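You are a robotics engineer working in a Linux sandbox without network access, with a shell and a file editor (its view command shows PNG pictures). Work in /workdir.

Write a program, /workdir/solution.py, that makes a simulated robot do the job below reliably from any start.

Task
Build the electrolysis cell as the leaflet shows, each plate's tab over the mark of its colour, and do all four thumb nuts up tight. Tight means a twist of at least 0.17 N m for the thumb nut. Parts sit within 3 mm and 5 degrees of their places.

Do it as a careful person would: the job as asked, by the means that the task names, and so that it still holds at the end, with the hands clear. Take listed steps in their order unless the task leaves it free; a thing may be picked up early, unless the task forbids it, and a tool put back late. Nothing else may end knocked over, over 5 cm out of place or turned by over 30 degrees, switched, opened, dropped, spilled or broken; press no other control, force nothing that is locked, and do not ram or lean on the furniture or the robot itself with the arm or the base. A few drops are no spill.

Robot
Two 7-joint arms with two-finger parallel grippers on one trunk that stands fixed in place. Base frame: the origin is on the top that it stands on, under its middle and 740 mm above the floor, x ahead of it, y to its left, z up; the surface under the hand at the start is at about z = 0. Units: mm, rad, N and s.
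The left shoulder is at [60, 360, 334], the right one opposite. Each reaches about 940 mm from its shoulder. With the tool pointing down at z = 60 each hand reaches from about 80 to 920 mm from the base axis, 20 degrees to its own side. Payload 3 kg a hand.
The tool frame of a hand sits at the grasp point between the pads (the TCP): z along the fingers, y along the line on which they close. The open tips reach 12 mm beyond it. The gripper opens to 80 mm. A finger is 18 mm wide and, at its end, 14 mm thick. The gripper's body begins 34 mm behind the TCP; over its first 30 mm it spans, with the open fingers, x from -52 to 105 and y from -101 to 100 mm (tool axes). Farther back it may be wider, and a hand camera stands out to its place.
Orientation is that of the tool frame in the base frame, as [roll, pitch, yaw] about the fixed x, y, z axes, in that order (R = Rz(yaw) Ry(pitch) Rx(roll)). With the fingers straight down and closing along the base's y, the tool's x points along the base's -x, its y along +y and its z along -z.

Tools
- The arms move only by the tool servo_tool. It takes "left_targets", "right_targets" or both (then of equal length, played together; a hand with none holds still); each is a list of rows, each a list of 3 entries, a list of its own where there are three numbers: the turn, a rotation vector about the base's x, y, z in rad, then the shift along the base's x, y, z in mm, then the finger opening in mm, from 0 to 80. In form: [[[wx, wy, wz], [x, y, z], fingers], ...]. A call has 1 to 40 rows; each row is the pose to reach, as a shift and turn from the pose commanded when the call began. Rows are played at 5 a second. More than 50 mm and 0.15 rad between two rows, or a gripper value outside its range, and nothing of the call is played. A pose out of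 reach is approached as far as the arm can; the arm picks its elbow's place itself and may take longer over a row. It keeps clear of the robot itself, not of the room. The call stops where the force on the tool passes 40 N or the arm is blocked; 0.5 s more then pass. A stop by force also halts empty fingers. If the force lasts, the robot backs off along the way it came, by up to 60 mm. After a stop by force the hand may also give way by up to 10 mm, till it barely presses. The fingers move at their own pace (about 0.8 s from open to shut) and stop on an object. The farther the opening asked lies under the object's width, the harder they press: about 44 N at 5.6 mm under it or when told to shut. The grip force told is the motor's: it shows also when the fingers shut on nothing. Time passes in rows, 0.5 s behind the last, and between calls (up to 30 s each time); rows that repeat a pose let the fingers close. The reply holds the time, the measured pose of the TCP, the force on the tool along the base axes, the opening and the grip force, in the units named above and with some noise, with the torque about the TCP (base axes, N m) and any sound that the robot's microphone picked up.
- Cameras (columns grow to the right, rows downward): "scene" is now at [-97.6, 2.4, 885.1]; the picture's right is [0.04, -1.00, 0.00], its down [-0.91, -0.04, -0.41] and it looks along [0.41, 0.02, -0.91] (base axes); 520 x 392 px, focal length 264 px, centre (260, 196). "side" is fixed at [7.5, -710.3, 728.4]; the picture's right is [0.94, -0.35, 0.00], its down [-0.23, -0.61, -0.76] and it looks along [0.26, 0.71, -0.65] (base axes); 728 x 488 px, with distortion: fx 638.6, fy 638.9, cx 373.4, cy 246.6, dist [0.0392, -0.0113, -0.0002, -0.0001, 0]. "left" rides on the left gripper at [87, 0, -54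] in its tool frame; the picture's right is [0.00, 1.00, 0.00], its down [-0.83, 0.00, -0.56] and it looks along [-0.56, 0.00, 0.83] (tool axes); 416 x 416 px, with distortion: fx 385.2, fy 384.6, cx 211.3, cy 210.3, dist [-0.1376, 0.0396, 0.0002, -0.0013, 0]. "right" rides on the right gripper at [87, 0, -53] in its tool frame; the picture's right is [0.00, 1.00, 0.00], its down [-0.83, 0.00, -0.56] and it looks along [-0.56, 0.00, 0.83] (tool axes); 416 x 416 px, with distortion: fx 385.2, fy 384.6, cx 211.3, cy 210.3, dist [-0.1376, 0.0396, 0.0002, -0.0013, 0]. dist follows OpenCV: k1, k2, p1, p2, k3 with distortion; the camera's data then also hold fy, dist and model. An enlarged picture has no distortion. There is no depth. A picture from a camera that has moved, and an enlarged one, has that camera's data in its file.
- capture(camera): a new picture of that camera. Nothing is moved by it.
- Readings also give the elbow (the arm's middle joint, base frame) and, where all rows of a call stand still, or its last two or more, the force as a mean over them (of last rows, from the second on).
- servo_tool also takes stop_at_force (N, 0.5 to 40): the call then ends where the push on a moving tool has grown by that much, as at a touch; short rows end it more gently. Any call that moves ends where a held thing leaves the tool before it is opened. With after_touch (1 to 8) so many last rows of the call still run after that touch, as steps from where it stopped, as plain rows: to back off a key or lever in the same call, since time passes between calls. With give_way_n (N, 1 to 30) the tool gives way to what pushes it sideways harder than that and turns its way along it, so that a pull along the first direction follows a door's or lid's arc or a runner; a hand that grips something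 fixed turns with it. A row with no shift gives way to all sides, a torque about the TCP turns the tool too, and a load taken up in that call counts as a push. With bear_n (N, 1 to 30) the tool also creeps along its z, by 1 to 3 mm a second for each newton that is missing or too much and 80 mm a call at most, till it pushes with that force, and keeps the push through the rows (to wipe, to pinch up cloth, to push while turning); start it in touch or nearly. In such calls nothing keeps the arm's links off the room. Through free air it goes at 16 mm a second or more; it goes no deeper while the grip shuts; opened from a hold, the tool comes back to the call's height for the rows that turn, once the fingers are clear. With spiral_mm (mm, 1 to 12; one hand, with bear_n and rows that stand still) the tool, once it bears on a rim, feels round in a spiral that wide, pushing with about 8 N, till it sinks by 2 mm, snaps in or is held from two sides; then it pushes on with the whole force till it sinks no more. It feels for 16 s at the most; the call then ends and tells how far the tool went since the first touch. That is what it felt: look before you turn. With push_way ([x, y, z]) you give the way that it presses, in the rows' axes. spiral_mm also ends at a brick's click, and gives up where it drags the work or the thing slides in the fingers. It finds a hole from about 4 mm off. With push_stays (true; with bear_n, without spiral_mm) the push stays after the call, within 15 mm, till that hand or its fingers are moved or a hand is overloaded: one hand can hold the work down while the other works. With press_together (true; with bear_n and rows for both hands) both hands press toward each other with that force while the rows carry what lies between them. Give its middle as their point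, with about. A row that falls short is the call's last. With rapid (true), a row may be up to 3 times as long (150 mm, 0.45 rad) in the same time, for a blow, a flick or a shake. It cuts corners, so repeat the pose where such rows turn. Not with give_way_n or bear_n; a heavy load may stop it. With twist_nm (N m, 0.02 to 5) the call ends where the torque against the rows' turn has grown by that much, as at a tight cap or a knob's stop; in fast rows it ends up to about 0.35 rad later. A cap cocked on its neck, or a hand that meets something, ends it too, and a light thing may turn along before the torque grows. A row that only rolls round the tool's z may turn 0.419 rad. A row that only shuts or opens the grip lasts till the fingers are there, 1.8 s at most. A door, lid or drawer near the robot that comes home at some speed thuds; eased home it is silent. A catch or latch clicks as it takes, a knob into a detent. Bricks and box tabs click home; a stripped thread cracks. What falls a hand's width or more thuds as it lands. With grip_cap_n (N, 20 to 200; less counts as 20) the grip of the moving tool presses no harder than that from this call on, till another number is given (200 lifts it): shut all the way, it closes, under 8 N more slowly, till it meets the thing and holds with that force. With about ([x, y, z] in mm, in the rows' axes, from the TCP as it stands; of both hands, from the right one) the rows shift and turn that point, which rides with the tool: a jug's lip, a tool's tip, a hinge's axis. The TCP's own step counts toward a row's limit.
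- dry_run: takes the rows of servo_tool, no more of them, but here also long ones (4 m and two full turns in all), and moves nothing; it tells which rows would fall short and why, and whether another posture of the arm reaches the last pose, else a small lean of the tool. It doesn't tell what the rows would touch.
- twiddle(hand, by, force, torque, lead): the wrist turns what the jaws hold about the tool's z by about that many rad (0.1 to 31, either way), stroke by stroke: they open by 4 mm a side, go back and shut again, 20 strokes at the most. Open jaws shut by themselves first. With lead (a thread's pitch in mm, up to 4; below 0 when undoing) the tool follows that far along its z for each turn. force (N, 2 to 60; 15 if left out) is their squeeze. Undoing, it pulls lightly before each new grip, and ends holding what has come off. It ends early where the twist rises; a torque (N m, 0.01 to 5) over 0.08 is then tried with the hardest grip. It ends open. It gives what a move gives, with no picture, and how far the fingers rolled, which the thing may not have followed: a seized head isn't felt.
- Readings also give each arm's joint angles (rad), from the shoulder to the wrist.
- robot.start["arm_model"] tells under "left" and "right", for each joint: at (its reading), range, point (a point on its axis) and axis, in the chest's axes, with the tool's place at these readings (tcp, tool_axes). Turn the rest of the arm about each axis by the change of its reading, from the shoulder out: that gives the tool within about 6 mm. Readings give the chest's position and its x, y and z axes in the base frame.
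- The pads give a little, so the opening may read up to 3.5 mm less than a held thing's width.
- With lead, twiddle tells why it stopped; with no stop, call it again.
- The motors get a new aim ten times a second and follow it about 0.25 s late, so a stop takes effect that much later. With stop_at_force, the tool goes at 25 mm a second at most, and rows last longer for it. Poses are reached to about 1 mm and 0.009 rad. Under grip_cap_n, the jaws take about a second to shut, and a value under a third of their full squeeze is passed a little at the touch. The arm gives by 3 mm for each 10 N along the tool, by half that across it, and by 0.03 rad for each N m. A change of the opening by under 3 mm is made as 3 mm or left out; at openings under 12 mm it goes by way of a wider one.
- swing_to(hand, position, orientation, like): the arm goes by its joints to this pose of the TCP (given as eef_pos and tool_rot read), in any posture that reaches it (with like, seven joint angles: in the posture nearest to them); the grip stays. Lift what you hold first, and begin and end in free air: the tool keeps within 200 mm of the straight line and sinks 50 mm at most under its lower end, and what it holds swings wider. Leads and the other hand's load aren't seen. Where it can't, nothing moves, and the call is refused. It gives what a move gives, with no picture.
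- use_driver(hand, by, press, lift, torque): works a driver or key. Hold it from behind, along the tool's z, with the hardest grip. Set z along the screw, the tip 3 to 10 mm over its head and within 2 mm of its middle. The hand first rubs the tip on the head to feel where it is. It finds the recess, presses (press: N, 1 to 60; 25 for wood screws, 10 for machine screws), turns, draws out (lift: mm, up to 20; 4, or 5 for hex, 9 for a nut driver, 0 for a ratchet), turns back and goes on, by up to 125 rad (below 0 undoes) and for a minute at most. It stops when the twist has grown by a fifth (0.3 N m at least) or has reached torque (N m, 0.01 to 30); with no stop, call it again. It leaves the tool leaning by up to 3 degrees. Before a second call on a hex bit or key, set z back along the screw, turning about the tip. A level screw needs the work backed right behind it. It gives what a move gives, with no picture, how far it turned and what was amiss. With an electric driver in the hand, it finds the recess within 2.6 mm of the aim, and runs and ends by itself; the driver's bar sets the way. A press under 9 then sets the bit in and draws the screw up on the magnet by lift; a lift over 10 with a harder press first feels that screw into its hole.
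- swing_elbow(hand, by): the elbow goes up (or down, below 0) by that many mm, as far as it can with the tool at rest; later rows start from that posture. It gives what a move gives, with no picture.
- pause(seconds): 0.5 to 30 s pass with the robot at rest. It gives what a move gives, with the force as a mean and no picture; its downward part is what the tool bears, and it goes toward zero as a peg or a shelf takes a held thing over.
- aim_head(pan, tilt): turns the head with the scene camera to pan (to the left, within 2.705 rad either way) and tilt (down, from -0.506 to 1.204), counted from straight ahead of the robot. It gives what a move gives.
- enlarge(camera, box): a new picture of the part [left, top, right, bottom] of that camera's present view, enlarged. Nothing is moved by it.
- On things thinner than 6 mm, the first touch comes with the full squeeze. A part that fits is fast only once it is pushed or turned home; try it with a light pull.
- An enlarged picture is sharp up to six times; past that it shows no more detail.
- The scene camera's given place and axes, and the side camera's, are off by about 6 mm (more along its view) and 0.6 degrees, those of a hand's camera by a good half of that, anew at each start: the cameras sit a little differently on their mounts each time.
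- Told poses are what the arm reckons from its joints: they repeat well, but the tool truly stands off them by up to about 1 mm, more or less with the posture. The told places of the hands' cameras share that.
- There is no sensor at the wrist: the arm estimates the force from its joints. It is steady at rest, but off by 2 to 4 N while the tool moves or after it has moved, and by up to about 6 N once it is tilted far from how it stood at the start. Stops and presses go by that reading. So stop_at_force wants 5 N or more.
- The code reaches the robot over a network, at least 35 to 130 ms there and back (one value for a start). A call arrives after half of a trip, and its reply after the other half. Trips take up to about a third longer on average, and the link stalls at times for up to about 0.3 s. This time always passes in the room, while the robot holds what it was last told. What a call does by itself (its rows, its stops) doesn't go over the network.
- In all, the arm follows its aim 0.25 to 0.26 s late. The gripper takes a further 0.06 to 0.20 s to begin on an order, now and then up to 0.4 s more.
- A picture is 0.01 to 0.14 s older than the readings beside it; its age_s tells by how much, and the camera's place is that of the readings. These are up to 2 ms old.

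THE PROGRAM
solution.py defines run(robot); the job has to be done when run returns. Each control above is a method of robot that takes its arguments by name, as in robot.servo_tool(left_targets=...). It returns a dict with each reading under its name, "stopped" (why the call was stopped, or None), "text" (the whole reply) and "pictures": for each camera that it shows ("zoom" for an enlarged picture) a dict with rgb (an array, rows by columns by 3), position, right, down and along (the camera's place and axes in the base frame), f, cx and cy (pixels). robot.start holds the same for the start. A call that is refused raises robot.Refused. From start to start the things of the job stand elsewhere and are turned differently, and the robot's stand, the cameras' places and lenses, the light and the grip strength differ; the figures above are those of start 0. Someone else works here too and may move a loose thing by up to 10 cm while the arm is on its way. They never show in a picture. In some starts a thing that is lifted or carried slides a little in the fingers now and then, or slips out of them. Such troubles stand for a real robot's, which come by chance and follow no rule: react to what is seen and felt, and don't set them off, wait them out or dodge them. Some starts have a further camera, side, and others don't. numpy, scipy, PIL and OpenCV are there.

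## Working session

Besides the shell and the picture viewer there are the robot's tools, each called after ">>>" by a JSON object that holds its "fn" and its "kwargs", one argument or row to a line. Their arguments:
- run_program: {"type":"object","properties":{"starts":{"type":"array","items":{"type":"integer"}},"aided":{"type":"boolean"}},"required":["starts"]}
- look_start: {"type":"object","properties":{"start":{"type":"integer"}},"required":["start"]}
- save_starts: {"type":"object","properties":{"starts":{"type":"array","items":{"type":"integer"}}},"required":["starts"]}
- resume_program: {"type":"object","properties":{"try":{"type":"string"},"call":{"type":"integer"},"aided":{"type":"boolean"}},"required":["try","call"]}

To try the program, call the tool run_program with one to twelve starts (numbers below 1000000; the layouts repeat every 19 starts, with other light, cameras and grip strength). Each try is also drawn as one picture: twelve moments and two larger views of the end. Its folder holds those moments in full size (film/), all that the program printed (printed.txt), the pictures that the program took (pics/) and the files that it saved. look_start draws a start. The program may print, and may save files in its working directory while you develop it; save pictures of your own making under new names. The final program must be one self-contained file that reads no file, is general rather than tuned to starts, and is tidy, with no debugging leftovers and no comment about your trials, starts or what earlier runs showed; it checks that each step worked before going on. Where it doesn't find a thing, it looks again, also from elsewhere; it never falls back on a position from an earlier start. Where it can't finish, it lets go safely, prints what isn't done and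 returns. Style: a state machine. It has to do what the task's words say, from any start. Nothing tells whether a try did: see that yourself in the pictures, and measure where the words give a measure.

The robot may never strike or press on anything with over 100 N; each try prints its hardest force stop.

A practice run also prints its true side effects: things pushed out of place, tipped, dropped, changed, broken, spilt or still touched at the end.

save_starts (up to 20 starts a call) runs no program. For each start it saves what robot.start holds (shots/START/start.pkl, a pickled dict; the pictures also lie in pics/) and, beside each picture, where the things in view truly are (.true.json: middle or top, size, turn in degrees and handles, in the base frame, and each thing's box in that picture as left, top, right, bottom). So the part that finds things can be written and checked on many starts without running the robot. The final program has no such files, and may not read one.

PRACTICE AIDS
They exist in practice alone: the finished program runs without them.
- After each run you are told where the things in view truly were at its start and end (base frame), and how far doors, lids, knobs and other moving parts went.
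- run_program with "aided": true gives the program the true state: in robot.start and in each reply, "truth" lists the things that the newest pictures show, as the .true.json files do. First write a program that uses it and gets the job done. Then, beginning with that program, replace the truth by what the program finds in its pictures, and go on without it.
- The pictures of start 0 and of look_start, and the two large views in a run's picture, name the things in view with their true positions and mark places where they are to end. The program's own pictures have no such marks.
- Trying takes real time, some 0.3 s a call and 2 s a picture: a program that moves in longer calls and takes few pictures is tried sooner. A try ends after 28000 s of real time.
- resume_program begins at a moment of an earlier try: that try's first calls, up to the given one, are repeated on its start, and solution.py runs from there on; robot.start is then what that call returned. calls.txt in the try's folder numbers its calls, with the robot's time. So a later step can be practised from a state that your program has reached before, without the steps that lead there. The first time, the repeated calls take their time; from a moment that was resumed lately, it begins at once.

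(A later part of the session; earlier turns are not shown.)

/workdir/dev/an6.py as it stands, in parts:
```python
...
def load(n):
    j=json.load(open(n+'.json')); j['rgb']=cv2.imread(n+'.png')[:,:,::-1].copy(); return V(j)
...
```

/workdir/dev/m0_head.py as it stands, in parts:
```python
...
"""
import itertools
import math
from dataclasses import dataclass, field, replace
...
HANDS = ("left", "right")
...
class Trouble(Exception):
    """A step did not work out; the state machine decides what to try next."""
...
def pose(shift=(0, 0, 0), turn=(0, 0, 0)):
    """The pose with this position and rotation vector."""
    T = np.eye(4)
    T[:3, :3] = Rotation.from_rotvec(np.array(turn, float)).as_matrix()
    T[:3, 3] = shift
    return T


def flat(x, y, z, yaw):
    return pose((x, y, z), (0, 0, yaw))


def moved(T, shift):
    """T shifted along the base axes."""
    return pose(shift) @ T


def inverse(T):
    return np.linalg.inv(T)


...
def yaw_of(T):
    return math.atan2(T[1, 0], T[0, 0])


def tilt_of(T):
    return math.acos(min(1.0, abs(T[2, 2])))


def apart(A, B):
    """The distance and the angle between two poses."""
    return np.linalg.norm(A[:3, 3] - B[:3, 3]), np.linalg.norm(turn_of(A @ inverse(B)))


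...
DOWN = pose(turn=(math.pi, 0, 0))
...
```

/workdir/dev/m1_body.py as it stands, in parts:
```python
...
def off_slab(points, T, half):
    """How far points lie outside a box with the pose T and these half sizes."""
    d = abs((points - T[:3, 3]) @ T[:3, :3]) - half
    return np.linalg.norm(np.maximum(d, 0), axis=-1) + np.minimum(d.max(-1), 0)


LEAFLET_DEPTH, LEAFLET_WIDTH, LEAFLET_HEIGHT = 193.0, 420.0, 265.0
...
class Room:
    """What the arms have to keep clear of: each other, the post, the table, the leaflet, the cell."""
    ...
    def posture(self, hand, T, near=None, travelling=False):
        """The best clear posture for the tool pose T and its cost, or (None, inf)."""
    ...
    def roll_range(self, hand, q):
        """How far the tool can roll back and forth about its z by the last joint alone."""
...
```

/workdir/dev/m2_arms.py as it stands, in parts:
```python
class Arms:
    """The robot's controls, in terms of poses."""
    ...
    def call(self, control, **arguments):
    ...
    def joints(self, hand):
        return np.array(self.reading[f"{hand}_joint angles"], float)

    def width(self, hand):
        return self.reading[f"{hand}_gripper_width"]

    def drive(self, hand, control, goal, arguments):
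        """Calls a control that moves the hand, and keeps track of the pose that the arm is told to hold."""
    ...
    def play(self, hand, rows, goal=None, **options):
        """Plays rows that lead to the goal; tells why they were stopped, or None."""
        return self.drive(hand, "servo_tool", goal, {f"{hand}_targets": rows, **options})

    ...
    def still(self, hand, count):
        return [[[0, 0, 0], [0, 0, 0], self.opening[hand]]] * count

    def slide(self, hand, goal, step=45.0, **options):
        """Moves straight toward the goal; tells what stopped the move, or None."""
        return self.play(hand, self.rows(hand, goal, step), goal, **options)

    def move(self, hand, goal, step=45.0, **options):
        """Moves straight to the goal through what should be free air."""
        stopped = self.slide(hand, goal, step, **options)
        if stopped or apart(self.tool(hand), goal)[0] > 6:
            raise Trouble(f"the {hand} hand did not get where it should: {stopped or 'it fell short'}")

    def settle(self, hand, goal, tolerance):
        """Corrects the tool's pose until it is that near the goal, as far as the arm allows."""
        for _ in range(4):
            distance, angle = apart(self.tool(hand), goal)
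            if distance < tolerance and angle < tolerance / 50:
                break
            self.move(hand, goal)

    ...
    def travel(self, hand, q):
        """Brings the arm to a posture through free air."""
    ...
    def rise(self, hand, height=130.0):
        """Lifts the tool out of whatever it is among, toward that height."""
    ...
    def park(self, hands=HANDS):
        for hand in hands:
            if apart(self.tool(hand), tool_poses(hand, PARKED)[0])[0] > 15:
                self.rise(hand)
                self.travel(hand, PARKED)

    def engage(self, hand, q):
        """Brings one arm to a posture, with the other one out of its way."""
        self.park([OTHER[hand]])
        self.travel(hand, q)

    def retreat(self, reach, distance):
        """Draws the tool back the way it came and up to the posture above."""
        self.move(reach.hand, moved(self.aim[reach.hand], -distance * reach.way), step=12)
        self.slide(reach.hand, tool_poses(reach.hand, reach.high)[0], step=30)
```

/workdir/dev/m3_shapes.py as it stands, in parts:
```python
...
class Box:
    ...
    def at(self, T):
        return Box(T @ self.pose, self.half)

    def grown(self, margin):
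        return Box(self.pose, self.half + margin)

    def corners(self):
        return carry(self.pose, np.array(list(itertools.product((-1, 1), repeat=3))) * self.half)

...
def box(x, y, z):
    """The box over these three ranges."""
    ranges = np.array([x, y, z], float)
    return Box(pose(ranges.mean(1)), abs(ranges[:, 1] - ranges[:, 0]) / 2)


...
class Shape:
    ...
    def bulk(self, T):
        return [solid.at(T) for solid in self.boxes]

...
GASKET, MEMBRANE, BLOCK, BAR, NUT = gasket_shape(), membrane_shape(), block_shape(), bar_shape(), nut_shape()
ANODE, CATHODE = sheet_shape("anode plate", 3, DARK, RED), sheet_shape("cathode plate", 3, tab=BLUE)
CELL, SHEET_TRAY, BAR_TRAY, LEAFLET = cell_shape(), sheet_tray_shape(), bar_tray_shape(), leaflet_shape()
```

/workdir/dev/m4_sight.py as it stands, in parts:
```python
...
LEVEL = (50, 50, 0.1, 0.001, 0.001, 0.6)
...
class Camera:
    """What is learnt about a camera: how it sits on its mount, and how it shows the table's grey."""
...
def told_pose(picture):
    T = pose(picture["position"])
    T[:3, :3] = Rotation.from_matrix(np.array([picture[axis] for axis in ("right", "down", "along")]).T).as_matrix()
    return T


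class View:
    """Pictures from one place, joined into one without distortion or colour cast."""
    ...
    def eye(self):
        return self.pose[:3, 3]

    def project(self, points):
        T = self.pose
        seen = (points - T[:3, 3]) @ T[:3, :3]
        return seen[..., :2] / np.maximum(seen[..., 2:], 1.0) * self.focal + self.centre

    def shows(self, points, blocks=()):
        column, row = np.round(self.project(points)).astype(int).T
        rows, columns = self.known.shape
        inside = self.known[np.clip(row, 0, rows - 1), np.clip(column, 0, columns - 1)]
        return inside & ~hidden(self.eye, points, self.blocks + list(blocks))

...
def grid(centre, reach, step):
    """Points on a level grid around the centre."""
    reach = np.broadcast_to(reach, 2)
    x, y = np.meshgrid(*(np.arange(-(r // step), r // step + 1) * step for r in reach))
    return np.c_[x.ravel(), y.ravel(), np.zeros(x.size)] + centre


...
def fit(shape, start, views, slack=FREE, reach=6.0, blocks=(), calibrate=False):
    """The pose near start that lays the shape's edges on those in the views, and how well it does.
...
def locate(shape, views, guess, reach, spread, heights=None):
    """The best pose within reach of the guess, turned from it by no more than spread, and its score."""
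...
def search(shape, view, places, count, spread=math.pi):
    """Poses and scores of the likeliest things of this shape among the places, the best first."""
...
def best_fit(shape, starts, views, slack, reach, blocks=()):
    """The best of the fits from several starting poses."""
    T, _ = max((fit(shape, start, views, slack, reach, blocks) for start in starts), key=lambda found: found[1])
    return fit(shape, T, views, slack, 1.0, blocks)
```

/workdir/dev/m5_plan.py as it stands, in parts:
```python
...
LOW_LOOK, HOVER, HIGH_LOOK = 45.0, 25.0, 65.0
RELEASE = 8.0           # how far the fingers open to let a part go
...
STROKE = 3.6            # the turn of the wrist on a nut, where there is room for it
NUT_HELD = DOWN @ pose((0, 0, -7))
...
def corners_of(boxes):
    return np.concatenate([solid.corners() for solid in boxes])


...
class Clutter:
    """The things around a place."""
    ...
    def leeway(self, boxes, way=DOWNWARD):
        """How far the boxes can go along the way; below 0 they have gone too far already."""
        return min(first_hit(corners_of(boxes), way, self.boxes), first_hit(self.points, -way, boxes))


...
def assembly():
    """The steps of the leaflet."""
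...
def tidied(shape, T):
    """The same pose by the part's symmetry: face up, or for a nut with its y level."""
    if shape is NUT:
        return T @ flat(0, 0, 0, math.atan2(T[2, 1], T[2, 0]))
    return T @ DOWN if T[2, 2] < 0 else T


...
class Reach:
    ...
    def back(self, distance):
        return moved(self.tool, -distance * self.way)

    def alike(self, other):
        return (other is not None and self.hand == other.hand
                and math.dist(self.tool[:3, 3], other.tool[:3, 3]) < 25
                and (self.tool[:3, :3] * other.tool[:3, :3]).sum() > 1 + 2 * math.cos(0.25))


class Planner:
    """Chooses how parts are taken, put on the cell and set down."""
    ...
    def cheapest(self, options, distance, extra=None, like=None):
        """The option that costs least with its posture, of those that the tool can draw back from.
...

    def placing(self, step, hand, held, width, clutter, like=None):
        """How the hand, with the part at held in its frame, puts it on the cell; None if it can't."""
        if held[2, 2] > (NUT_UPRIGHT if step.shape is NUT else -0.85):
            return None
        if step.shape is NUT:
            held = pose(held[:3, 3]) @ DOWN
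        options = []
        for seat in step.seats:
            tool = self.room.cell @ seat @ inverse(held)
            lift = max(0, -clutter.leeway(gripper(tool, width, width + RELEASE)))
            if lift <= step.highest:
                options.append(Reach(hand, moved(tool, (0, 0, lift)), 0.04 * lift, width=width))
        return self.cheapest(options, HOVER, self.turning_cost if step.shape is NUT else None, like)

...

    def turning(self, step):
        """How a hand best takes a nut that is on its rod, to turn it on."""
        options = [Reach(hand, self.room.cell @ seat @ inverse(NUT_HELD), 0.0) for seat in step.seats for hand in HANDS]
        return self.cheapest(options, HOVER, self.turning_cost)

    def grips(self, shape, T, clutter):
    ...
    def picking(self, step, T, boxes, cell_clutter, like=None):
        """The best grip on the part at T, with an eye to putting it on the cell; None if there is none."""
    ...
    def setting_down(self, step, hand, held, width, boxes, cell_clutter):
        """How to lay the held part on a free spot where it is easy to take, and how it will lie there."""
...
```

```bash
cd /workdir/dev
cat > m6_world.py <<'E'


# ---------------------------------------------------------------- what is where

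HEAD_TILT = 1.13
TABLE_AREA = ((370, 0), (350, 600))     # middle and reach
CALIBRATION_VIEWS = [flat(25, 0, 185, -1.2), flat(25, 0, 185, 1.2), flat(85, 15, 185, 0), flat(15, -15, 125, 0)]


class Eyes:
    """Takes views with the head's camera and with those of the hands."""

    def __init__(self, arms):
        self.arms = arms
        self.cameras = {name: Camera() for name in ("scene", *HANDS)}
        self.seats = {hand: inverse(arms.tool(hand)) @ told_pose(arms.reading["pictures"][hand]) for hand in HANDS}

    def look(self, hand):
        self.arms.call("pause", seconds=0.5)
        picture = self.arms.call("capture", camera=hand)["pictures"][hand]
        tool, gap = self.arms.tool(hand), self.arms.width(hand) / 2
        fingers = [box((-12, 12), (side * (gap - 2), side * (gap + 32)), (-34, 14)).at(tool) for side in (-1, 1)]
        return View(self.cameras[hand], [picture], fingers, told=tool @ self.seats[hand])

    def overview(self, pan):
        """The table and the leaflet from the head, pieced together from enlarged pictures."""
        self.arms.park()
        self.arms.call("aim_head", pan=pan, tilt=HEAD_TILT)
        whole = self.arms.call("capture", camera="scene")["pictures"]["scene"]
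        tiles = []
        for xs, ys in itertools.product(((-20, 330), (330, 760)), ((-600, -200), (-200, 200), (200, 600))):
            top = LEAFLET_HEIGHT if xs[0] > 0 and sum(ys) == 0 else 0
            seen = carry(inverse(told_pose(whole)), box(xs, ys, (0, top)).corners())
            pixels = seen[:, :2] / seen[:, 2:] * whole["f"] + (whole["cx"], whole["cy"])
            frame = np.r_[np.maximum(pixels.min(0) - 2, 0), np.minimum(pixels.max(0) + 2, whole["rgb"].shape[1::-1])]
            tiles.append(self.arms.call("enlarge", camera="scene", box=[int(n) for n in frame])["pictures"]["zoom"])
        return View(self.cameras["scene"], tiles, focal=950)


@dataclass(eq=False)
class Thing:
    shape: Shape
    pose: np.ndarray = None     # None while it is not known
    seen_close: bool = False

    @property
    def place(self):
        return self.pose[:3, 3]


def convincing(shape):
    """The least score with which a hand's view shows such a thing."""
    return 0.33 if shape is BLOCK else 0.42


def sliding_along(eye, T, rise):
    """T raised by that much along the line of sight from the eye."""
    sight = eye - T[:3, 3]
    return moved(T, sight * rise / sight[2])


class World:
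    """Where the things are, as far as the views have shown it."""

    def __init__(self, room):
        self.room = room
        self.leaflet, self.trays = Thing(LEAFLET), [Thing(SHEET_TRAY), Thing(BAR_TRAY)]
        self.loose = [Thing(step.shape) for step in assembly()]
        self.built = []     # shapes and their seats
        self.mirages = []   # things from the head's views that a closer look did not bear out

    def known(self, without=None):
        return [thing for thing in self.loose if thing.pose is not None and thing is not without]

    def built_things(self):
        return [Thing(shape, self.room.cell @ seat) for shape, seat in self.built]

    def cell_boxes(self):
        """The cell as far as it is built, and the leaflet."""
        return (bulk_of([Thing(CELL, self.room.cell)] + self.built_things())
                + [solid.grown(3) for solid in bulk_of([self.leaflet])])

    def boxes(self, without=None):
        return self.cell_boxes() + bulk_of(self.trays + self.known(without))

    def cell_clutter(self):
        return Clutter(self.cell_boxes(), self.room.cell[:3, 3])

    def find_cell(self, view):
        """Finds the leaflet and the cell's base in the head's view."""
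        T, score = search(LEAFLET, view, grid((520, 0, 0), (130, 250), 6), 2, 0.2)[0]
        if score < 0.4:
            raise Trouble("the leaflet is not to be seen")
        self.leaflet.pose = self.room.leaflet = standing(view.eye, T)
        T, score = search(CELL, view.without(bulk_of([self.leaflet])), table_places(0, 7), 3)[0]
        if score < 0.4:
            raise Trouble("the cell's base is not to be seen")
        self.room.cell = standing(view.eye, T)

    def survey(self, view):
        """Finds the trays and parts whose places are not known in the head's view."""
        view = view.without(bulk_of([self.leaflet]))
        for tray in self.trays:
            if tray.pose is None:
                T, score = search(tray.shape, view, table_places(0, 7), 2, 0.2)[0]
                tray.pose = standing(view.eye, T) if score > 0.3 else None
        for shape in (GASKET, ANODE, MEMBRANE, CATHODE, BAR, NUT, BLOCK):
            missing = [part for part in self.loose if part.shape is shape and part.pose is None]
            if missing:
                places = table_places(12, 5 if shape in (BAR, NUT) else 7)
                found = self.candidates(shape, view, places, len(missing))
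                for part, (T, score) in zip(missing, found):
                    if score > 0.3:
                        part.pose = self.rested(part, T, view.eye, 25)

    def rivals(self, shape, without=None):
        """The known things that one of this shape could be mistaken for."""
        things = self.known(without) + self.built_things()
        if shape is BLOCK:
            return [Thing(CELL, self.room.cell)] + [thing for thing in things if thing.shape not in (BAR, NUT)]
        return [thing for thing in things if thing.shape is shape]

    def candidates(self, shape, view, places, count):
        """The likeliest poses among the places for things of this shape that are not known yet."""
        taken = [thing.place for thing in self.rivals(shape) + self.mirages if shape is BLOCK or thing.shape is shape]
        radius = 18 if shape is NUT else 25

        def free(points):
            return np.all([np.linalg.norm((points - place)[..., :2], axis=-1) > radius for place in taken] +
                          [np.ones(points.shape[:-1], bool)], 0)

        return [(T, score) for T, score in search(shape, view, places[free(places)], count + 2) if free(T[:3, 3])]

    def rested(self, part, T, eye, doubt):
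        """The pose T, moved along the line of sight to where the part lies on something."""
        shape, T = part.shape, tidied(part.shape, T)
        if T[2, 2] > 0.9985:
            T = flat(*T[:3, 3], yaw_of(T))
        floors = [thing.shape.boxes[0].at(thing.pose) for thing in self.trays + [Thing(CELL, self.room.cell)]
                  if thing.pose is not None]
        gaps = [Clutter(boxes, T[:3, 3]).leeway(shape.bulk(T)) for boxes in (floors, self.boxes(part))]
        gap = gaps[0] if gaps[0] < 0 else min(gaps, key=abs)
        return sliding_along(eye, T, -gap) if gap < doubt and (abs(gap) < doubt or gaps[0] < 0) else T

    def sight(self, part, view, reach, spread, heights=None):
        """Looks for the part within reach of where it is thought to be; tells whether it is there."""
        rivals = [thing for thing in self.rivals(part.shape, part) if math.dist(thing.place, part.place) > 30]
        masked = view.without([solid.grown(1) for solid in bulk_of(rivals)]) if reach > 30 else view
        T, score = locate(part.shape, [masked], part.pose, reach, spread, heights)
        if score < convincing(part.shape) or any(math.dist(thing.place, T[:3, 3]) < 10 for thing in rivals):
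            return False
        part.pose, part.seen_close = self.rested(part, T, view.eye, 3.5), True
        return True

    def sight_around(self, part, view):
        """Looks for the part at its place and then around it, and takes in its neighbours as well."""
        guess = part.pose
        if not (self.sight(part, view, 24, 0.35) or self.sight(part, view, 120, math.pi, (5, 20))):
            return False
        for thing in self.known(part):
            if math.dist(thing.place, part.place) < 130 and view.shows(thing.place[None])[0] and not thing.seen_close:
                self.sight(thing, view, 15, 0.2)
        for fixture in self.trays + [self.leaflet]:
            if fixture.pose is not None and min(off_slab(guess[:3, 3], b.pose, b.half) for b in bulk_of([fixture])) < 70:
                self.refit_fixture(fixture, view)
        part.pose = self.rested(part, part.pose, view.eye, 3.5)
        return True

    def refit_fixture(self, fixture, view):
        steps = (0,) if fixture.seen_close else (-6, -3, 0, 3, 6)
        starts = [fixture.pose @ pose((x, y, 0)) for x in steps for y in steps]
        T, score = best_fit(fixture.shape, starts, [view], (4, 4, 0.1, 0.001, 0.001, 0.01), 3, bulk_of(self.known()))
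        if score > 0.4:
            fixture.pose, fixture.seen_close = T, True
            self.room.leaflet = self.leaflet.pose

    def sight_cell(self, view, blocks=()):
        """Measures the cell's pose in a hand's view; blocks hide parts of it."""
        blocks = list(blocks) + bulk_of(self.built_things())
        starts = [self.room.cell @ pose((x, y, 0)) for x in (-4, 0, 4) for y in (-4, 0, 4)]
        T, score = best_fit(CELL, starts, [view], LEVEL, 3, blocks)
        if score < 0.45:
            rough, _ = locate(CELL, [view.without(blocks[:1])], self.room.cell, 110, 0.8)
            T, score = fit(CELL, standing(view.eye, rough), [view], LEVEL, 3, blocks)
        if score < 0.45:
            raise CellLost("the cell is not where it was")
        self.room.cell = flat(*T[:2, 3], 0, yaw_of(T))


class CellLost(Trouble):
    """A hand's camera does not show the cell where it was."""


def bulk_of(things):
    return [solid for thing in things if thing.pose is not None for solid in thing.shape.bulk(thing.pose)]


def standing(eye, T):
    """The pose T, seen from the eye, of a thing that stands on the table."""
    return flat(*sliding_along(eye, T, -T[2, 3])[:3, 3], yaw_of(T))


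def table_places(height, step):
    return grid((*TABLE_AREA[0], height), TABLE_AREA[1], step)
E
python3 - <<'E'
s=open('/workdir/dev/m4_sight.py').read()
s=s.replace('''    def project(self, points):''','''    def without(self, blocks):
        """The same view, blind where these boxes are."""
        view = copy.copy(self)
        view.blocks, view.layers = self.blocks + list(blocks), {}
        return view

    def project(self, points):''')
open('/workdir/dev/m4_sight.py','w').write(s)
s=open('/workdir/dev/m0_head.py').read()
s=s.replace('import itertools\n','import copy\nimport itertools\n')
open('/workdir/dev/m0_head.py','w').write(s)
E
cat > m7_job.py <<'E'


# ---------------------------------------------------------------- the job

TOUCH, BUMP, PUSH = 5.0, 8.0, 12.0      # forces that end a move
NUT_OPENING = 34.0
NUT_TRAVEL = 5.5        # from where a nut rests on its thread to its seat; a turn takes it 1 mm down
TIGHT = 0.26            # the twist for the nuts, with a margin over what is asked
TROUBLES_PER_STEP = 12


class State(Enum):
    CLEAR_VIEW = auto()
    FIND_CELL = auto()
    CALIBRATE = auto()
    SURVEY = auto()
    SWEEP = auto()
    CHOOSE = auto()
    APPROACH = auto()
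    DRAG = auto()
    GRIP = auto()
    CARRY = auto()
    SET_DOWN = auto()
    ALIGN = auto()
    INSERT = auto()
    CHECK = auto()
    THREAD = auto()
    RUN_DOWN = auto()
    TIGHTEN = auto()
    RECOVER = auto()
    FINISH = auto()
    DONE = auto()


class Job:
    """The state machine: each state is the method of its name, which returns the next state."""

    def __init__(self, robot):
        self.room = Room()
        self.arms = Arms(robot, self.room)
        self.eyes, self.world = Eyes(self.arms), World(self.room)
        self.planner = Planner(self.room, self.arms.joints)
        self.todo, self.slack_nuts = assembly(), []
        self.uncalibrated = list(HANDS)
        self.pans = itertools.cycle((0.0, 0.25, -0.25))
        self.overview = None
        self.troubles = 0
        self.part = None        # the part that is being worked on
        self.reach = None       # the plan that a hand is following
        self.held = None        # the part's pose in that hand, while it is held

    @property
    def step(self):
        return self.todo[0]

    @property
    def hand(self):
        return self.reach.hand

    def run(self):
        state = State.CLEAR_VIEW
        while state is not State.DONE:
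            try:
                state = getattr(self, state.name.lower())()
            except Trouble as trouble:
                print(f"{state.name}: {trouble}")
                self.troubles += 1
                if state is State.FINISH:
                    break
                state = State.RECOVER if self.troubles < TROUBLES_PER_STEP else State.FINISH
        undone = [f"the {step.shape.name} is not on" for step in self.todo]
        undone += ["a thumb nut is not tight" for _ in self.slack_nuts]
        print("Not done: " + "; ".join(undone) if undone else "The cell is built and its four nuts are tight.")

    # -- finding things

    def clear_view(self):
        """Draws both hands back and up from where they start."""
        for hand in HANDS:
            self.arms.slide(hand, moved(self.arms.tool(hand), (-100, 0, 120)))
        return State.FIND_CELL

    def find_cell(self):
        self.overview = self.eyes.overview(next(self.pans))
        self.world.find_cell(self.overview)
        return State.CALIBRATE if self.uncalibrated else State.CHOOSE

    def calibrate(self):
        """Fits each hand camera's mount, and the head camera's, to the cell's base."""
        hand, rough = self.uncalibrated[0], self.room.cell
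        views = []
        for q in self.planner.circuit(hand, CALIBRATION_VIEWS):
            self.arms.engage(hand, q)
            views.append(self.eyes.look(hand))
        T, _ = locate(CELL, views, rough, 24, 0.12)
        for reach in (8, 3):
            T, score = fit(CELL, flat(*T[:2, 3], 0, yaw_of(T)), views, LEVEL, reach, calibrate=True)
        if score < 0.5:
            views[0].camera.mount, self.room.cell = np.eye(4), None
            raise Trouble(f"the {hand} camera does not show the cell where the head's camera did")
        self.room.cell = flat(*T[:2, 3], 0, yaw_of(T))
        shift = (self.room.cell - rough)[:3, 3]
        if np.linalg.norm(shift) < 25:
            self.overview.camera.mount = inverse(self.overview.told) @ moved(self.overview.pose, shift)
            self.world.leaflet.pose = self.room.leaflet = moved(self.room.leaflet, shift)
        self.uncalibrated.pop(0)
        if self.uncalibrated:
            return State.CALIBRATE
        self.world.survey(self.overview)
        return State.CHOOSE

    def survey(self):
        self.world.survey(self.eyes.overview(next(self.pans)))
        return State.CHOOSE if self.choices() else State.SWEEP

    def sweep(self):
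        raise Trouble(f"the {self.step.shape.name} is nowhere to be seen")

    def choices(self):
        return [part for part in self.world.known() if part.shape is self.step.shape]

    def sighted(self, hand):
        """Looks at the part with that hand's camera, and forgets its place if it is not there."""
        if not self.world.sight_around(self.part, self.eyes.look(hand)):
            if not self.part.seen_close:
                self.world.mirages.append(replace(self.part))
            self.part.pose, self.part.seen_close = None, False
            raise Trouble(f"the {self.part.shape.name} is not where it was")

    # -- taking a part

    def plan_grip(self, part, like=None):
        return self.planner.picking(self.step, part.pose, self.world.boxes(part), self.world.cell_clutter(), like)

    def choose(self):
        if not self.todo:
            return State.TIGHTEN
        plans = [(self.plan_grip(part), part) for part in self.choices()]
        if not plans:
            return State.SURVEY
        self.reach, self.part = min(plans, key=lambda plan: plan[0].cost if plan[0] else math.inf)
        return State.APPROACH if self.reach else State.DRAG

    def approach(self):
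        """Looks from above and again from close by, until the plan for the grip holds."""
        for _ in range(5):
            self.arms.engage(self.hand, self.reach.high)
            self.sighted(self.hand)
            earlier, self.reach = self.reach, self.plan_grip(self.part, self.reach)
            if self.reach is None:
                return State.CHOOSE
            if not self.reach.alike(earlier):
                continue
            self.arms.fingers(self.hand, self.reach.opening)
            self.arms.move(self.hand, self.reach.back(LOW_LOOK), step=25)
            self.sighted(self.hand)
            earlier, self.reach = self.reach, self.plan_grip(self.part, self.reach)
            if self.reach and self.reach.alike(earlier):
                return State.GRIP
            self.arms.retreat(earlier, 5)
            if self.reach is None:
                return State.CHOOSE
        raise Trouble(f"no plan for gripping the {self.part.shape.name} holds")

    def grip(self):
        arms, hand, grip = self.arms, self.hand, self.reach
        self.planner.failed.append(grip)
        if abs(arms.opening[hand] - grip.opening) > 2:
            arms.fingers(hand, grip.opening)
        arms.move(hand, grip.back(LOW_LOOK - 10))
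        arms.move(hand, grip.back(14), step=10, stop_at_force=BUMP)
        arms.settle(hand, grip.back(14), 0.6)
        stopped = arms.slide(hand, grip.back(-3 if grip.on_floor else 0), step=2 if grip.on_floor else 4, stop_at_force=TOUCH)
        if stopped and (grip.tool - arms.tool(hand))[:3, 3] @ grip.way > (1.8 if grip.on_floor else 4):
            raise Trouble(f"the fingers met something on their way to the {self.part.shape.name}")
        arms.fingers(hand, 0, grip_cap_n=self.part.shape.squeeze)
        self.held = inverse(arms.tool(hand)) @ self.part.pose
        self.check_width()
        arms.retreat(grip, LOW_LOOK)
        self.check_width()
        self.planner.failed.pop()
        return State.CARRY

    def holding(self):
        return self.held is not None and -7 < self.arms.width(self.hand) - self.reach.width < 5

    def check_width(self):
        if not self.holding():
            raise Trouble(f"the fingers do not hold the {self.part.shape.name}")

    def drag(self):
        raise Trouble("drag")

    # -- putting it on

    def sight_held(self, view):
        """Measures the part's pose in the fingers."""
        self.check_width()
        shape, tool = self.part.shape, self.arms.tool(self.hand)
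        closing = abs(self.held[1, :3])
        slack = (*(3 - 2 * closing), *((0.02, 0.02, 0.01) if shape is NUT else 0.04 + 0.06 * closing))
        starts = [tool @ pose((x, 0, z)) @ self.held for x in (-6, -3, 0, 3, 6) for z in (-3, 0, 3)]
        T, score = best_fit(shape, starts, [view], slack, 2.5)
        if score < 0.3:
            T, score = locate(shape, [view], tool @ self.held, 24, 0.2)
        if score < 0.25:
            raise Trouble(f"the {shape.name} is not to be made out in the fingers")
        self.held = inverse(tool) @ T
        self.room.load = corners_of(shape.bulk(self.held))

    def plan_placing(self, like=None):
        return self.planner.placing(self.step, self.hand, self.held, self.reach.width, self.world.cell_clutter(), like)

    def carry(self):
        self.sight_held(self.eyes.look(self.hand))
        placing = self.plan_placing()
        if placing is None:
            return State.SET_DOWN
        self.reach = placing
        self.arms.travel(self.hand, placing.high)
        return State.ALIGN

    def set_down(self):
        """Lays the part on a free spot, to take it anew."""
        arms, hand = self.arms, self.hand
        self.reach, lying = self.planner.setting_down(self.step, hand, self.held, self.reach.width,
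                                                      self.world.boxes(self.part), self.world.cell_clutter())
        arms.travel(hand, self.reach.high)
        arms.move(hand, self.reach.back(LOW_LOOK), step=25)
        arms.slide(hand, self.reach.back(12), step=10, stop_at_force=BUMP)
        arms.slide(hand, self.reach.back(-3), step=3, stop_at_force=TOUCH)
        self.let_go(lying)
        arms.retreat(self.reach, LOW_LOOK)
        self.sighted(hand)
        return State.CHOOSE

    def let_go(self, T):
        self.part.pose, self.held, self.room.load = T, None, np.zeros((0, 3))
        self.arms.fingers(self.hand, self.reach.width + RELEASE)

    def height_over_seat(self, tool):
        return (tool @ self.held)[2, 3] - self.step.seats[0][2, 3]

    def over_guides(self, gap):
        """The tool's pose with the part that far above the tops of its pins or rods."""
        lowest = corners_of(self.part.shape.bulk(self.reach.tool @ self.held))[:, 2].min()
        return self.reach.back(self.step.guide_top + gap - lowest)

    def align(self):
        """Sees the part and the cell in one picture, and brings the one over the other."""
        arms, hand = self.arms, self.hand
        for _ in range(6):
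            view = self.eyes.look(hand)
            self.sight_held(view)
            self.world.sight_cell(view, self.part.shape.bulk(arms.tool(hand) @ self.held))
            earlier, placing = self.reach, self.plan_placing(self.reach)
            if placing is None or not placing.alike(earlier):
                arms.retreat(earlier, 5)
                return State.CARRY
            self.reach = placing
            hover = self.over_guides(7)
            distance, angle = apart(arms.tool(hand), hover)
            if distance < 2.5 and angle < 0.03:
                return State.THREAD if self.part.shape is NUT else State.INSERT
            if distance > 30:
                arms.slide(hand, moved(hover, (0, 0, 25)), step=25)
            arms.move(hand, hover, step=10, stop_at_force=BUMP)
        raise Trouble(f"the {self.part.shape.name} does not line up with the cell")

    def insert(self):
        arms, hand, step = self.arms, self.hand, self.step
        arms.settle(hand, self.over_guides(3), 0.35)
        goal = self.reach.back(-1.5 if self.height_over_seat(self.reach.tool) < 1 else 0)
        arms.slide(hand, goal, step=3, stop_at_force=PUSH)
        if self.height_over_seat(arms.tool(hand)) > step.highest + 1:
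            arms.play(hand, arms.still(hand, 2), bear_n=PUSH, spiral_mm=4, push_way=[0, 0, -1])
        if self.height_over_seat(arms.tool(hand)) > step.highest + 1:
            raise Trouble(f"the {step.shape.name} does not go on")
        seat = min(step.seats, key=lambda seat: apart(self.room.cell @ seat, arms.tool(hand) @ self.held)[1])
        self.let_go(self.room.cell @ seat)
        arms.retreat(self.reach, HOVER)
        return State.CHECK

    def check(self):
        """Sees whether the part lies on its seat."""
        view, part = self.eyes.look(self.hand), self.part
        self.world.sight_cell(view, part.shape.bulk(part.pose))
        seat = min(self.step.seats, key=lambda seat: apart(self.room.cell @ seat, part.pose)[1])
        starts = [self.room.cell @ seat @ pose((0, 0, z)) for z in (0, 4, 9, 15)]
        T, score = best_fit(part.shape, starts, [view], (0.7, 0.7, 5, 0.1, 0.1, 0.02), 2.5)
        distance, angle = apart(T, starts[0])
        if score < 0.3 or distance > 3 or angle > 0.085:
            print("CHECK", score, distance, angle)
        self.tick_off(seat)
        return State.CHOOSE

    def tick_off(self, seat):
        self.world.loose.remove(self.part)
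        self.world.built.append((self.todo.pop(0).shape, seat))
        self.part, self.troubles = None, 0

    # -- the nuts

    def thread(self):
        """Lowers the nut on to its rod and turns it until the thread has taken it."""
        arms, hand = self.arms, self.hand
        arms.settle(hand, self.over_guides(2), 0.3)
        arms.slide(hand, self.reach.back(NUT_TRAVEL - 2), step=1.5, stop_at_force=TOUCH)
        if self.height_over_seat(arms.tool(hand)) > NUT_TRAVEL + 1.3:
            arms.play(hand, arms.still(hand, 2), bear_n=BUMP, spiral_mm=3, push_way=[0, 0, -1])
        if self.height_over_seat(arms.tool(hand)) > NUT_TRAVEL + 1.5:
            raise Trouble("the thumb nut does not go on to its rod")
        angle = min(STROKE, self.room.roll_range(hand, arms.joints(hand))[1])
        axis = ((arms.tool(hand) @ self.held) - arms.tool(hand))[:3, 3]
        rows = [[[0, 0, -turn], [0, 0, 0], 0] for turn in np.linspace(0, angle, 2 + int(angle / 0.14))[1:]]
        arms.play(hand, rows, bear_n=TOUCH, about=axis.tolist())
        self.let_go(self.room.cell @ self.step.seats[0])
        return State.RUN_DOWN

    def centre_on(self, seat, height):
        """Brings the open fingers around the nut that is that high above its seat."""
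        tool = self.arms.tool(self.hand)
        goal = flat(*carry(self.room.cell @ seat, (0, 0, height - NUT_HELD[2, 3])), yaw_of(tool)) @ DOWN
        self.arms.move(self.hand, goal, step=10, stop_at_force=BUMP)
        self.arms.settle(self.hand, goal, 0.3)

    def twiddle(self, angle, torque):
        """Turns the nut between the fingers on; tells how far the fingers rolled and whether it got tight."""
        stopped = self.arms.drive(self.hand, "twiddle", None, dict(hand=self.hand, by=angle, lead=1, force=15, torque=torque))
        self.arms.opening[self.hand] = NUT_OPENING
        return self.arms.reading["fingers rolled"], stopped is not None

    def run_down(self):
        seat = self.step.seats[0]
        self.centre_on(seat, NUT_TRAVEL - 0.5)
        for _ in range(12):
            rolled, tight = self.twiddle(6.3, 0.07)
            if tight:
                break
        self.arms.retreat(self.reach, HOVER)
        self.slack_nuts.append(self.step)
        return State.CHECK

    def tighten(self):
        """Tightens the nuts crosswise, going round until none of them turns any more."""
        step = self.slack_nuts[0]
        self.reach = self.planner.turning(step)
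        self.arms.engage(self.hand, self.reach.high)
        self.arms.fingers(self.hand, NUT_OPENING)
        self.world.sight_cell(self.eyes.look(self.hand))
        self.reach = self.planner.turning(step, self.reach)
        self.arms.move(self.hand, self.reach.back(HOVER), step=25)
        self.centre_on(step.seats[0], 0)
        rolled, tight = self.twiddle(6.3, TIGHT)
        self.arms.retreat(self.reach, HOVER)
        self.slack_nuts.pop(0)
        self.passes = getattr(self, "passes", 0) + 1
        if self.passes < 5:
            self.slack_nuts.append(step)
        return State.TIGHTEN if self.slack_nuts else State.FINISH

    # -- when something goes wrong

    def recover(self):
        if self.holding():
            self.arms.rise(self.hand)
            return State.CARRY
        if self.held is not None:
            self.part.pose = self.arms.tool(self.hand) @ self.held
            self.let_go(self.part.pose)
            self.part.pose = None
        for hand in HANDS:
            self.arms.rise(hand)
        return State.FIND_CELL if self.room.cell is None else State.CALIBRATE if self.uncalibrated else State.CHOOSE

    def finish(self):
        self.arms.park()
        return State.DONE


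def run(robot):
    Job(robot).run()
E
python3 - <<'E'
s=open('/workdir/dev/m5_plan.py').read()
s=s.replace('''    def placing(self, step,''','''    def circuit(self, hand, stations):
        """Postures for looks at the cell from these stations, turned to the side that suits the arm best."""
        rounds = [[self.room.posture(hand, flat(*self.room.cell[:3, 3], n * math.tau / 8) @ station @ DOWN, None, True)
                   for station in stations] for n in range(8)]
        best = min(rounds, key=lambda stops: sum(min(cost, 20) for _, cost in stops))
        return [q for q, _ in best if q is not None]

    def placing(self, step,''')
s=s.replace('''    def turning(self, step):''','''    def turning(self, step, like=None):''')
s=s.replace('''        return self.cheapest(options, HOVER, self.turning_cost)
''','''        return self.cheapest(options, HOVER, self.turning_cost, like)
''')
open('/workdir/dev/m5_plan.py','w').write(s)
E
cat > dbg.py <<'E'


import pickle, time, traceback
_F = open('log.txt', 'w'); _VIEWS = []; _J = {}; _N = [0]
np.set_printoptions(precision=1, suppress=True, linewidth=200)
def _log(*a): print(*a, file=_F, flush=True)
_NAMES = {'cell gasket':GASKET,'anode plate':ANODE,'cathode plate':CATHODE,'membrane frame':MEMBRANE,'top cell block':BLOCK,'clamp bar':BAR,'thumb nut':NUT,'cell base':CELL,'leaflet':LEAFLET}
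def _tpose(t):
    T=flat(*t['centre'],math.radians(t['yaw'])); n=t['name']
    if 'anode' in n: T=T@flat(12,0,0,math.pi)
    if 'cathode' in n: T=T@flat(-12,0,0,0)
    if 'bar' in n: T=T@flat(0,0,0,math.pi/2)
    if 'base' in n: T[2,3]=0
    if n=='leaflet': T=T@flat(0,-96.5,-133,math.pi/2)
    return T
def _ps(T): return 'None' if T is None else '(%.1f %.1f %.1f y%.0f t%.0f)' % (*T[:3,3], math.degrees(yaw_of(T)), math.degrees(math.acos(np.clip(T[2,2],-1,1))))
def _vs(shape, T):
    ts = [t for t in _J.get('truth', []) if _NAMES.get(t['name']) is shape]
    if not ts or T is None: return ''
    t = min(ts, key=lambda t: math.dist(_tpose(t)[:3,3], T[:3,3]))
    return ' err%s tt%s' % (T[:3,3]-_tpose(t)[:3,3], t['tilt'])
_call = Arms.call
def _logged(self, control, **a):
    _N[0] += 1
    try: r = _call(self, control, **a)
    except Trouble as e: _log('  #%d' % _N[0], control, 'REFUSED', str(e)[:200]); raise
    if r.get('truth'): _J['truth'] = r['truth']
    h = a.get('hand') or ('left' if 'left_targets' in a else 'right' if 'right_targets' in a else None)
    if h:
        ex = [l[:160] for l in r['text'].split('\n') if l and not l.startswith(('left_','right_','chest','head','clock','truth','stopped'))]
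        o = {k:v for k,v in a.items() if k not in ('hand','left_targets','right_targets','position','orientation','like')}
        T = self.tool(h)
        _log('  #%d' % _N[0], r['clock'], control[:5], h[0], o or '', T[:3,3], 'y%.0f t%.0f' % (math.degrees(yaw_of(T)), math.degrees(tilt_of(T))), 'w', r[h+'_gripper_width'], 'F', r[h+'_wrist_force'], 'Mz', r[h+'_moment'][2], (r['stopped'] or '')[:70], ex or '')
    return r
Arms.call = _logged
_look = Eyes.look
def _looked(self, hand):
    v = _look(self, hand); j = _J['job']
    _VIEWS.append(dict(n=_N[0], hand=hand, rgb=np.uint8(np.clip(v.rgb,0,255)), told=v.told, mount=v.camera.mount, focal=v.focal, centre=v.centre, known=np.packbits(v.known), grain=v.grain, tool=self.arms.tool(hand), width=self.arms.width(hand), truth=_J.get('truth'), state=_J['state'], cell=j.room.cell, held=j.held, part=j.part and (j.part.shape.name, j.part.pose), built=[(s.name,T) for s,T in j.world.built], loose=[(t.shape.name,t.pose) for t in j.world.loose], fixtures=[(t.shape.name,t.pose) for t in j.world.trays+[j.world.leaflet]]))
    _log('  look', len(_VIEWS)-1, hand[0])
    return v
Eyes.look = _looked
def _wrapfit(name):
    f = globals()[name]
    def g(shape, *a, **k):
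        _J['depth'] = _J.get('depth', 0) + 1
        try: out = f(shape, *a, **k)
        finally: _J['depth'] -= 1
        if not _J['depth']:
            for T, s in (out if name == 'search' else [out]): _log('   ', name, shape.name, _ps(T), '%.2f' % s, _vs(shape, T))
        return out
    globals()[name] = g
for _n in ('search', 'locate', 'best_fit', 'fit'): _wrapfit(_n)
def _wrapstate(name):
    f = getattr(Job, name)
    def g(self):
        _J['state'] = name; t0 = time.process_time()
        _log(name.upper(), self.todo[0].shape.name if self.todo else '', 12-len(self.todo))
        try: out = f(self)
        except Trouble as e: _log('TROUBLE', name, e); raise
        r = self.reach
        if name in ('choose','approach','carry','align') and r: _log('   plan', r.hand, _ps(r.tool), 'c%.1f w%.1f o%.0f' % (r.cost, r.width, r.opening), 'floor'*r.on_floor, 'part', self.part and _ps(self.part.pose), 'held', _ps(self.held), 'cpu%.0f' % (time.process_time()-t0))
        return out
    setattr(Job, name, g)
for _s in State:
    if hasattr(Job, _s.name.lower()): _wrapstate(_s.name.lower())
def run(robot):
    job = _J['job'] = Job(robot); _J['truth'] = robot.start.get('truth', [])
    try: job.run()
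    except Exception: _log(traceback.format_exc()); raise
    finally: pickle.dump(_VIEWS, open('views.pkl', 'wb'))
E
cat > build.sh <<'E'
#!/bin/bash
cd /workdir/dev; cat m0_head.py m1_body.py m2_arms.py m3_shapes.py m4_sight.py m5_plan.py m6_world.py m7_job.py "$@" > ../solution.py; python3 -m pyflakes ../solution.py 2>/dev/null; python3 -m py_compile ../solution.py && wc -l ../solution.py
E
chmod +x build.sh; ./build.sh dbg.py; python3 - <<'E'
import pickle
L=pickle.load(open('/workdir/runs/014_start0/log.pkl','rb')); print([k for k in L[-2][2]])
E
```

```text
2011 ../solution.py
['stopped', 'text', 'clock', 'left_eef_pos', 'left_tool_rot', 'left_wrist_force', 'left_mean force', 'left_moment', 'left_gripper_width', 'left_gripper_force', 'left_joint angles', 'left_elbow', 'right_eef_pos', 'right_tool_rot', 'right_wrist_force', 'right_mean force', 'right_moment', 'right_gripper_width', 'right_gripper_force', 'right_joint angles', 'right_elbow', 'chest position', 'chest axes', 'head pan, tilt', 'fingers rolled', 'strokes', 'truth', 'pictures']
```

>>> {"fn": "run_program", "kwargs": {
  "starts": [6,9],
  "aided": true
}}

```text
start 6: the program crashed; ended at 49 s after 38 calls; force stops 0; side effects: none; picture: runs/019_start6/film.png
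truly, at the start (base frame, mm): cell base middle [366.0, -7.0, 40.0], turned 6.0 degrees; cell gasket middle [255.0, 352.0, 20.0], turned -91.0 degrees; anode plate middle [360.0, 207.0, 20.0], turned -90.0 degrees; membrane frame middle [357.0, 341.0, 20.0], turned -75.0 degrees; cathode plate middle [278.0, 200.0, 20.0], turned -90.0 degrees; cell gasket middle [463.0, 202.0, 20.0], turned -83.0 degrees; top cell block middle [236.0, -293.0, 9.0], turned -161.0 degrees; clamp bar middle [401.0, -225.0, 18.0], turned -93.0 degrees; clamp bar middle [404.0, -279.0, 18.0], turned -90.0 degrees; thumb nut middle [404.0, -353.0, 12.0], turned -84.0 degrees; thumb nut middle [222.0, 21.0, 8.0], turned -98.0 degrees; thumb nut middle [313.0, -118.0, 8.0], turned 138.0 degrees; thumb nut middle [490.0, -177.0, 12.0], turned 70.0 degrees; leaflet middle [627.0, -19.0, 133.0], turned -88.0 degrees
truly, at the end (base frame, mm): cell base middle [366.0, -7.0, 40.0], turned 6.0 degrees; cell gasket middle [255.0, 352.0, 20.0], turned -91.0 degrees; anode plate middle [360.0, 207.0, 20.0], turned -90.0 degrees; membrane frame middle [357.0, 341.0, 20.0], turned -75.0 degrees; cathode plate middle [278.0, 200.0, 20.0], turned -90.0 degrees; cell gasket middle [463.0, 202.0, 20.0], turned -83.0 degrees; top cell block middle [236.0, -293.0, 9.0], turned -161.0 degrees; clamp bar middle [401.0, -225.0, 18.0], turned -93.0 degrees; clamp bar middle [404.0, -279.0, 18.0], turned -90.0 degrees; thumb nut middle [404.0, -353.0, 12.0], turned -84.0 degrees; thumb nut middle [222.0, 21.0, 8.0], turned -98.0 degrees; thumb nut middle [313.0, -118.0, 8.0], turned 138.0 degrees; thumb nut middle [490.0, -177.0, 12.0], turned 70.0 degrees; leaflet middle [627.0, -19.0, 133.0], turned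 -88.0 degrees
Traceback (most recent call last):
  File "solution.py", line 2009, in run
    try: job.run()
         ~~~~~~~^^
  File "solution.py", line 1622, in run
    state = getattr(self, state.name.lower())()
  File "solution.py", line 2002, in g
    if name in ('choose','approach','carry','align') and r: _log('   plan', r.hand, _ps(r.tool), 'c%.1f w%.1f o%.0f' % (r.cost, r.width, r.opening), 'floor'*r.on_floor, 'part', self.part and _ps(self.part.pose), 'held', _ps(self.held), 'cpu%.0f' % (time.process_time()-t0))
                                                                                                                                                     ~~~~~~~^~~~~~~~~~~
TypeError: can't multiply sequence by non-int of type 'numpy.bool'

start 9: the program crashed; ended at 158 s after 128 calls; force stops 0; side effects: none; picture: runs/019_start9/film.png
truly, at the start (base frame, mm): cell base middle [159.0, 124.0, 40.0], turned -175.0 degrees; cell gasket middle [261.0, 452.0, 20.0], turned -94.0 degrees; anode plate middle [368.0, 321.0, 20.0], turned -95.0 degrees; membrane frame middle [438.0, 457.0, 6.0], turned -89.0 degrees; cathode plate middle [279.0, 305.0, 20.0], turned -93.0 degrees; cell gasket middle [455.0, 295.0, 20.0], turned -90.0 degrees; top cell block middle [125.0, -162.0, 9.0], turned -31.0 degrees; clamp bar middle [405.0, -97.0, 18.0], turned -100.0 degrees; clamp bar middle [407.0, -201.0, 18.0], turned -97.0 degrees; thumb nut middle [254.0, -89.0, 8.0], turned -172.0 degrees; thumb nut middle [448.0, 127.0, 8.0], turned 137.0 degrees; thumb nut middle [533.0, -223.0, 8.0], turned 172.0 degrees; thumb nut middle [464.0, -149.0, 12.0], turned -2.0 degrees; leaflet middle [606.0, 138.0, 133.0], turned -88.0 degrees
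truly, at the end (base frame, mm): cell base middle [159.0, 124.0, 40.0], turned -175.0 degrees; cell gasket middle [261.0, 452.0, 20.0], turned -94.0 degrees; anode plate middle [171.0, 125.0, 35.0], turned -175.0 degrees; membrane frame middle [438.0, 457.0, 6.0], turned -89.0 degrees; cathode plate middle [279.0, 305.0, 20.0], turned -93.0 degrees; cell gasket middle [159.0, 124.0, 32.0], turned 5.0 degrees; top cell block middle [125.0, -162.0, 9.0], turned -31.0 degrees; clamp bar middle [405.0, -97.0, 18.0], turned -100.0 degrees; clamp bar middle [407.0, -201.0, 18.0], turned -97.0 degrees; thumb nut middle [254.0, -89.0, 8.0], turned -172.0 degrees; thumb nut middle [448.0, 127.0, 8.0], turned 137.0 degrees; thumb nut middle [533.0, -223.0, 8.0], turned 172.0 degrees; thumb nut middle [464.0, -149.0, 12.0], turned -2.0 degrees; leaflet middle [606.0, 138.0, 133.0], turned -88.0 degrees
GRIP: the part slipped out of the fingers
Traceback (most recent call last):
  File "solution.py", line 2009, in run
    try: job.run()
         ~~~~~~~^^
  File "solution.py", line 1622, in run
    state = getattr(self, state.name.lower())()
  File "solution.py", line 2002, in g
    if name in ('choose','approach','carry','align') and r: _log('   plan', r.hand, _ps(r.tool), 'c%.1f w%.1f o%.0f' % (r.cost, r.width, r.opening), 'floor'*r.on_floor, 'part', self.part and _ps(self.part.pose), 'held', _ps(self.held), 'cpu%.0f' % (time.process_time()-t0))
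                                                                                                                                                     ~~~~~~~^~~~~~~~~~~
TypeError: can't multiply sequence by non-int of type 'numpy.bool'
```

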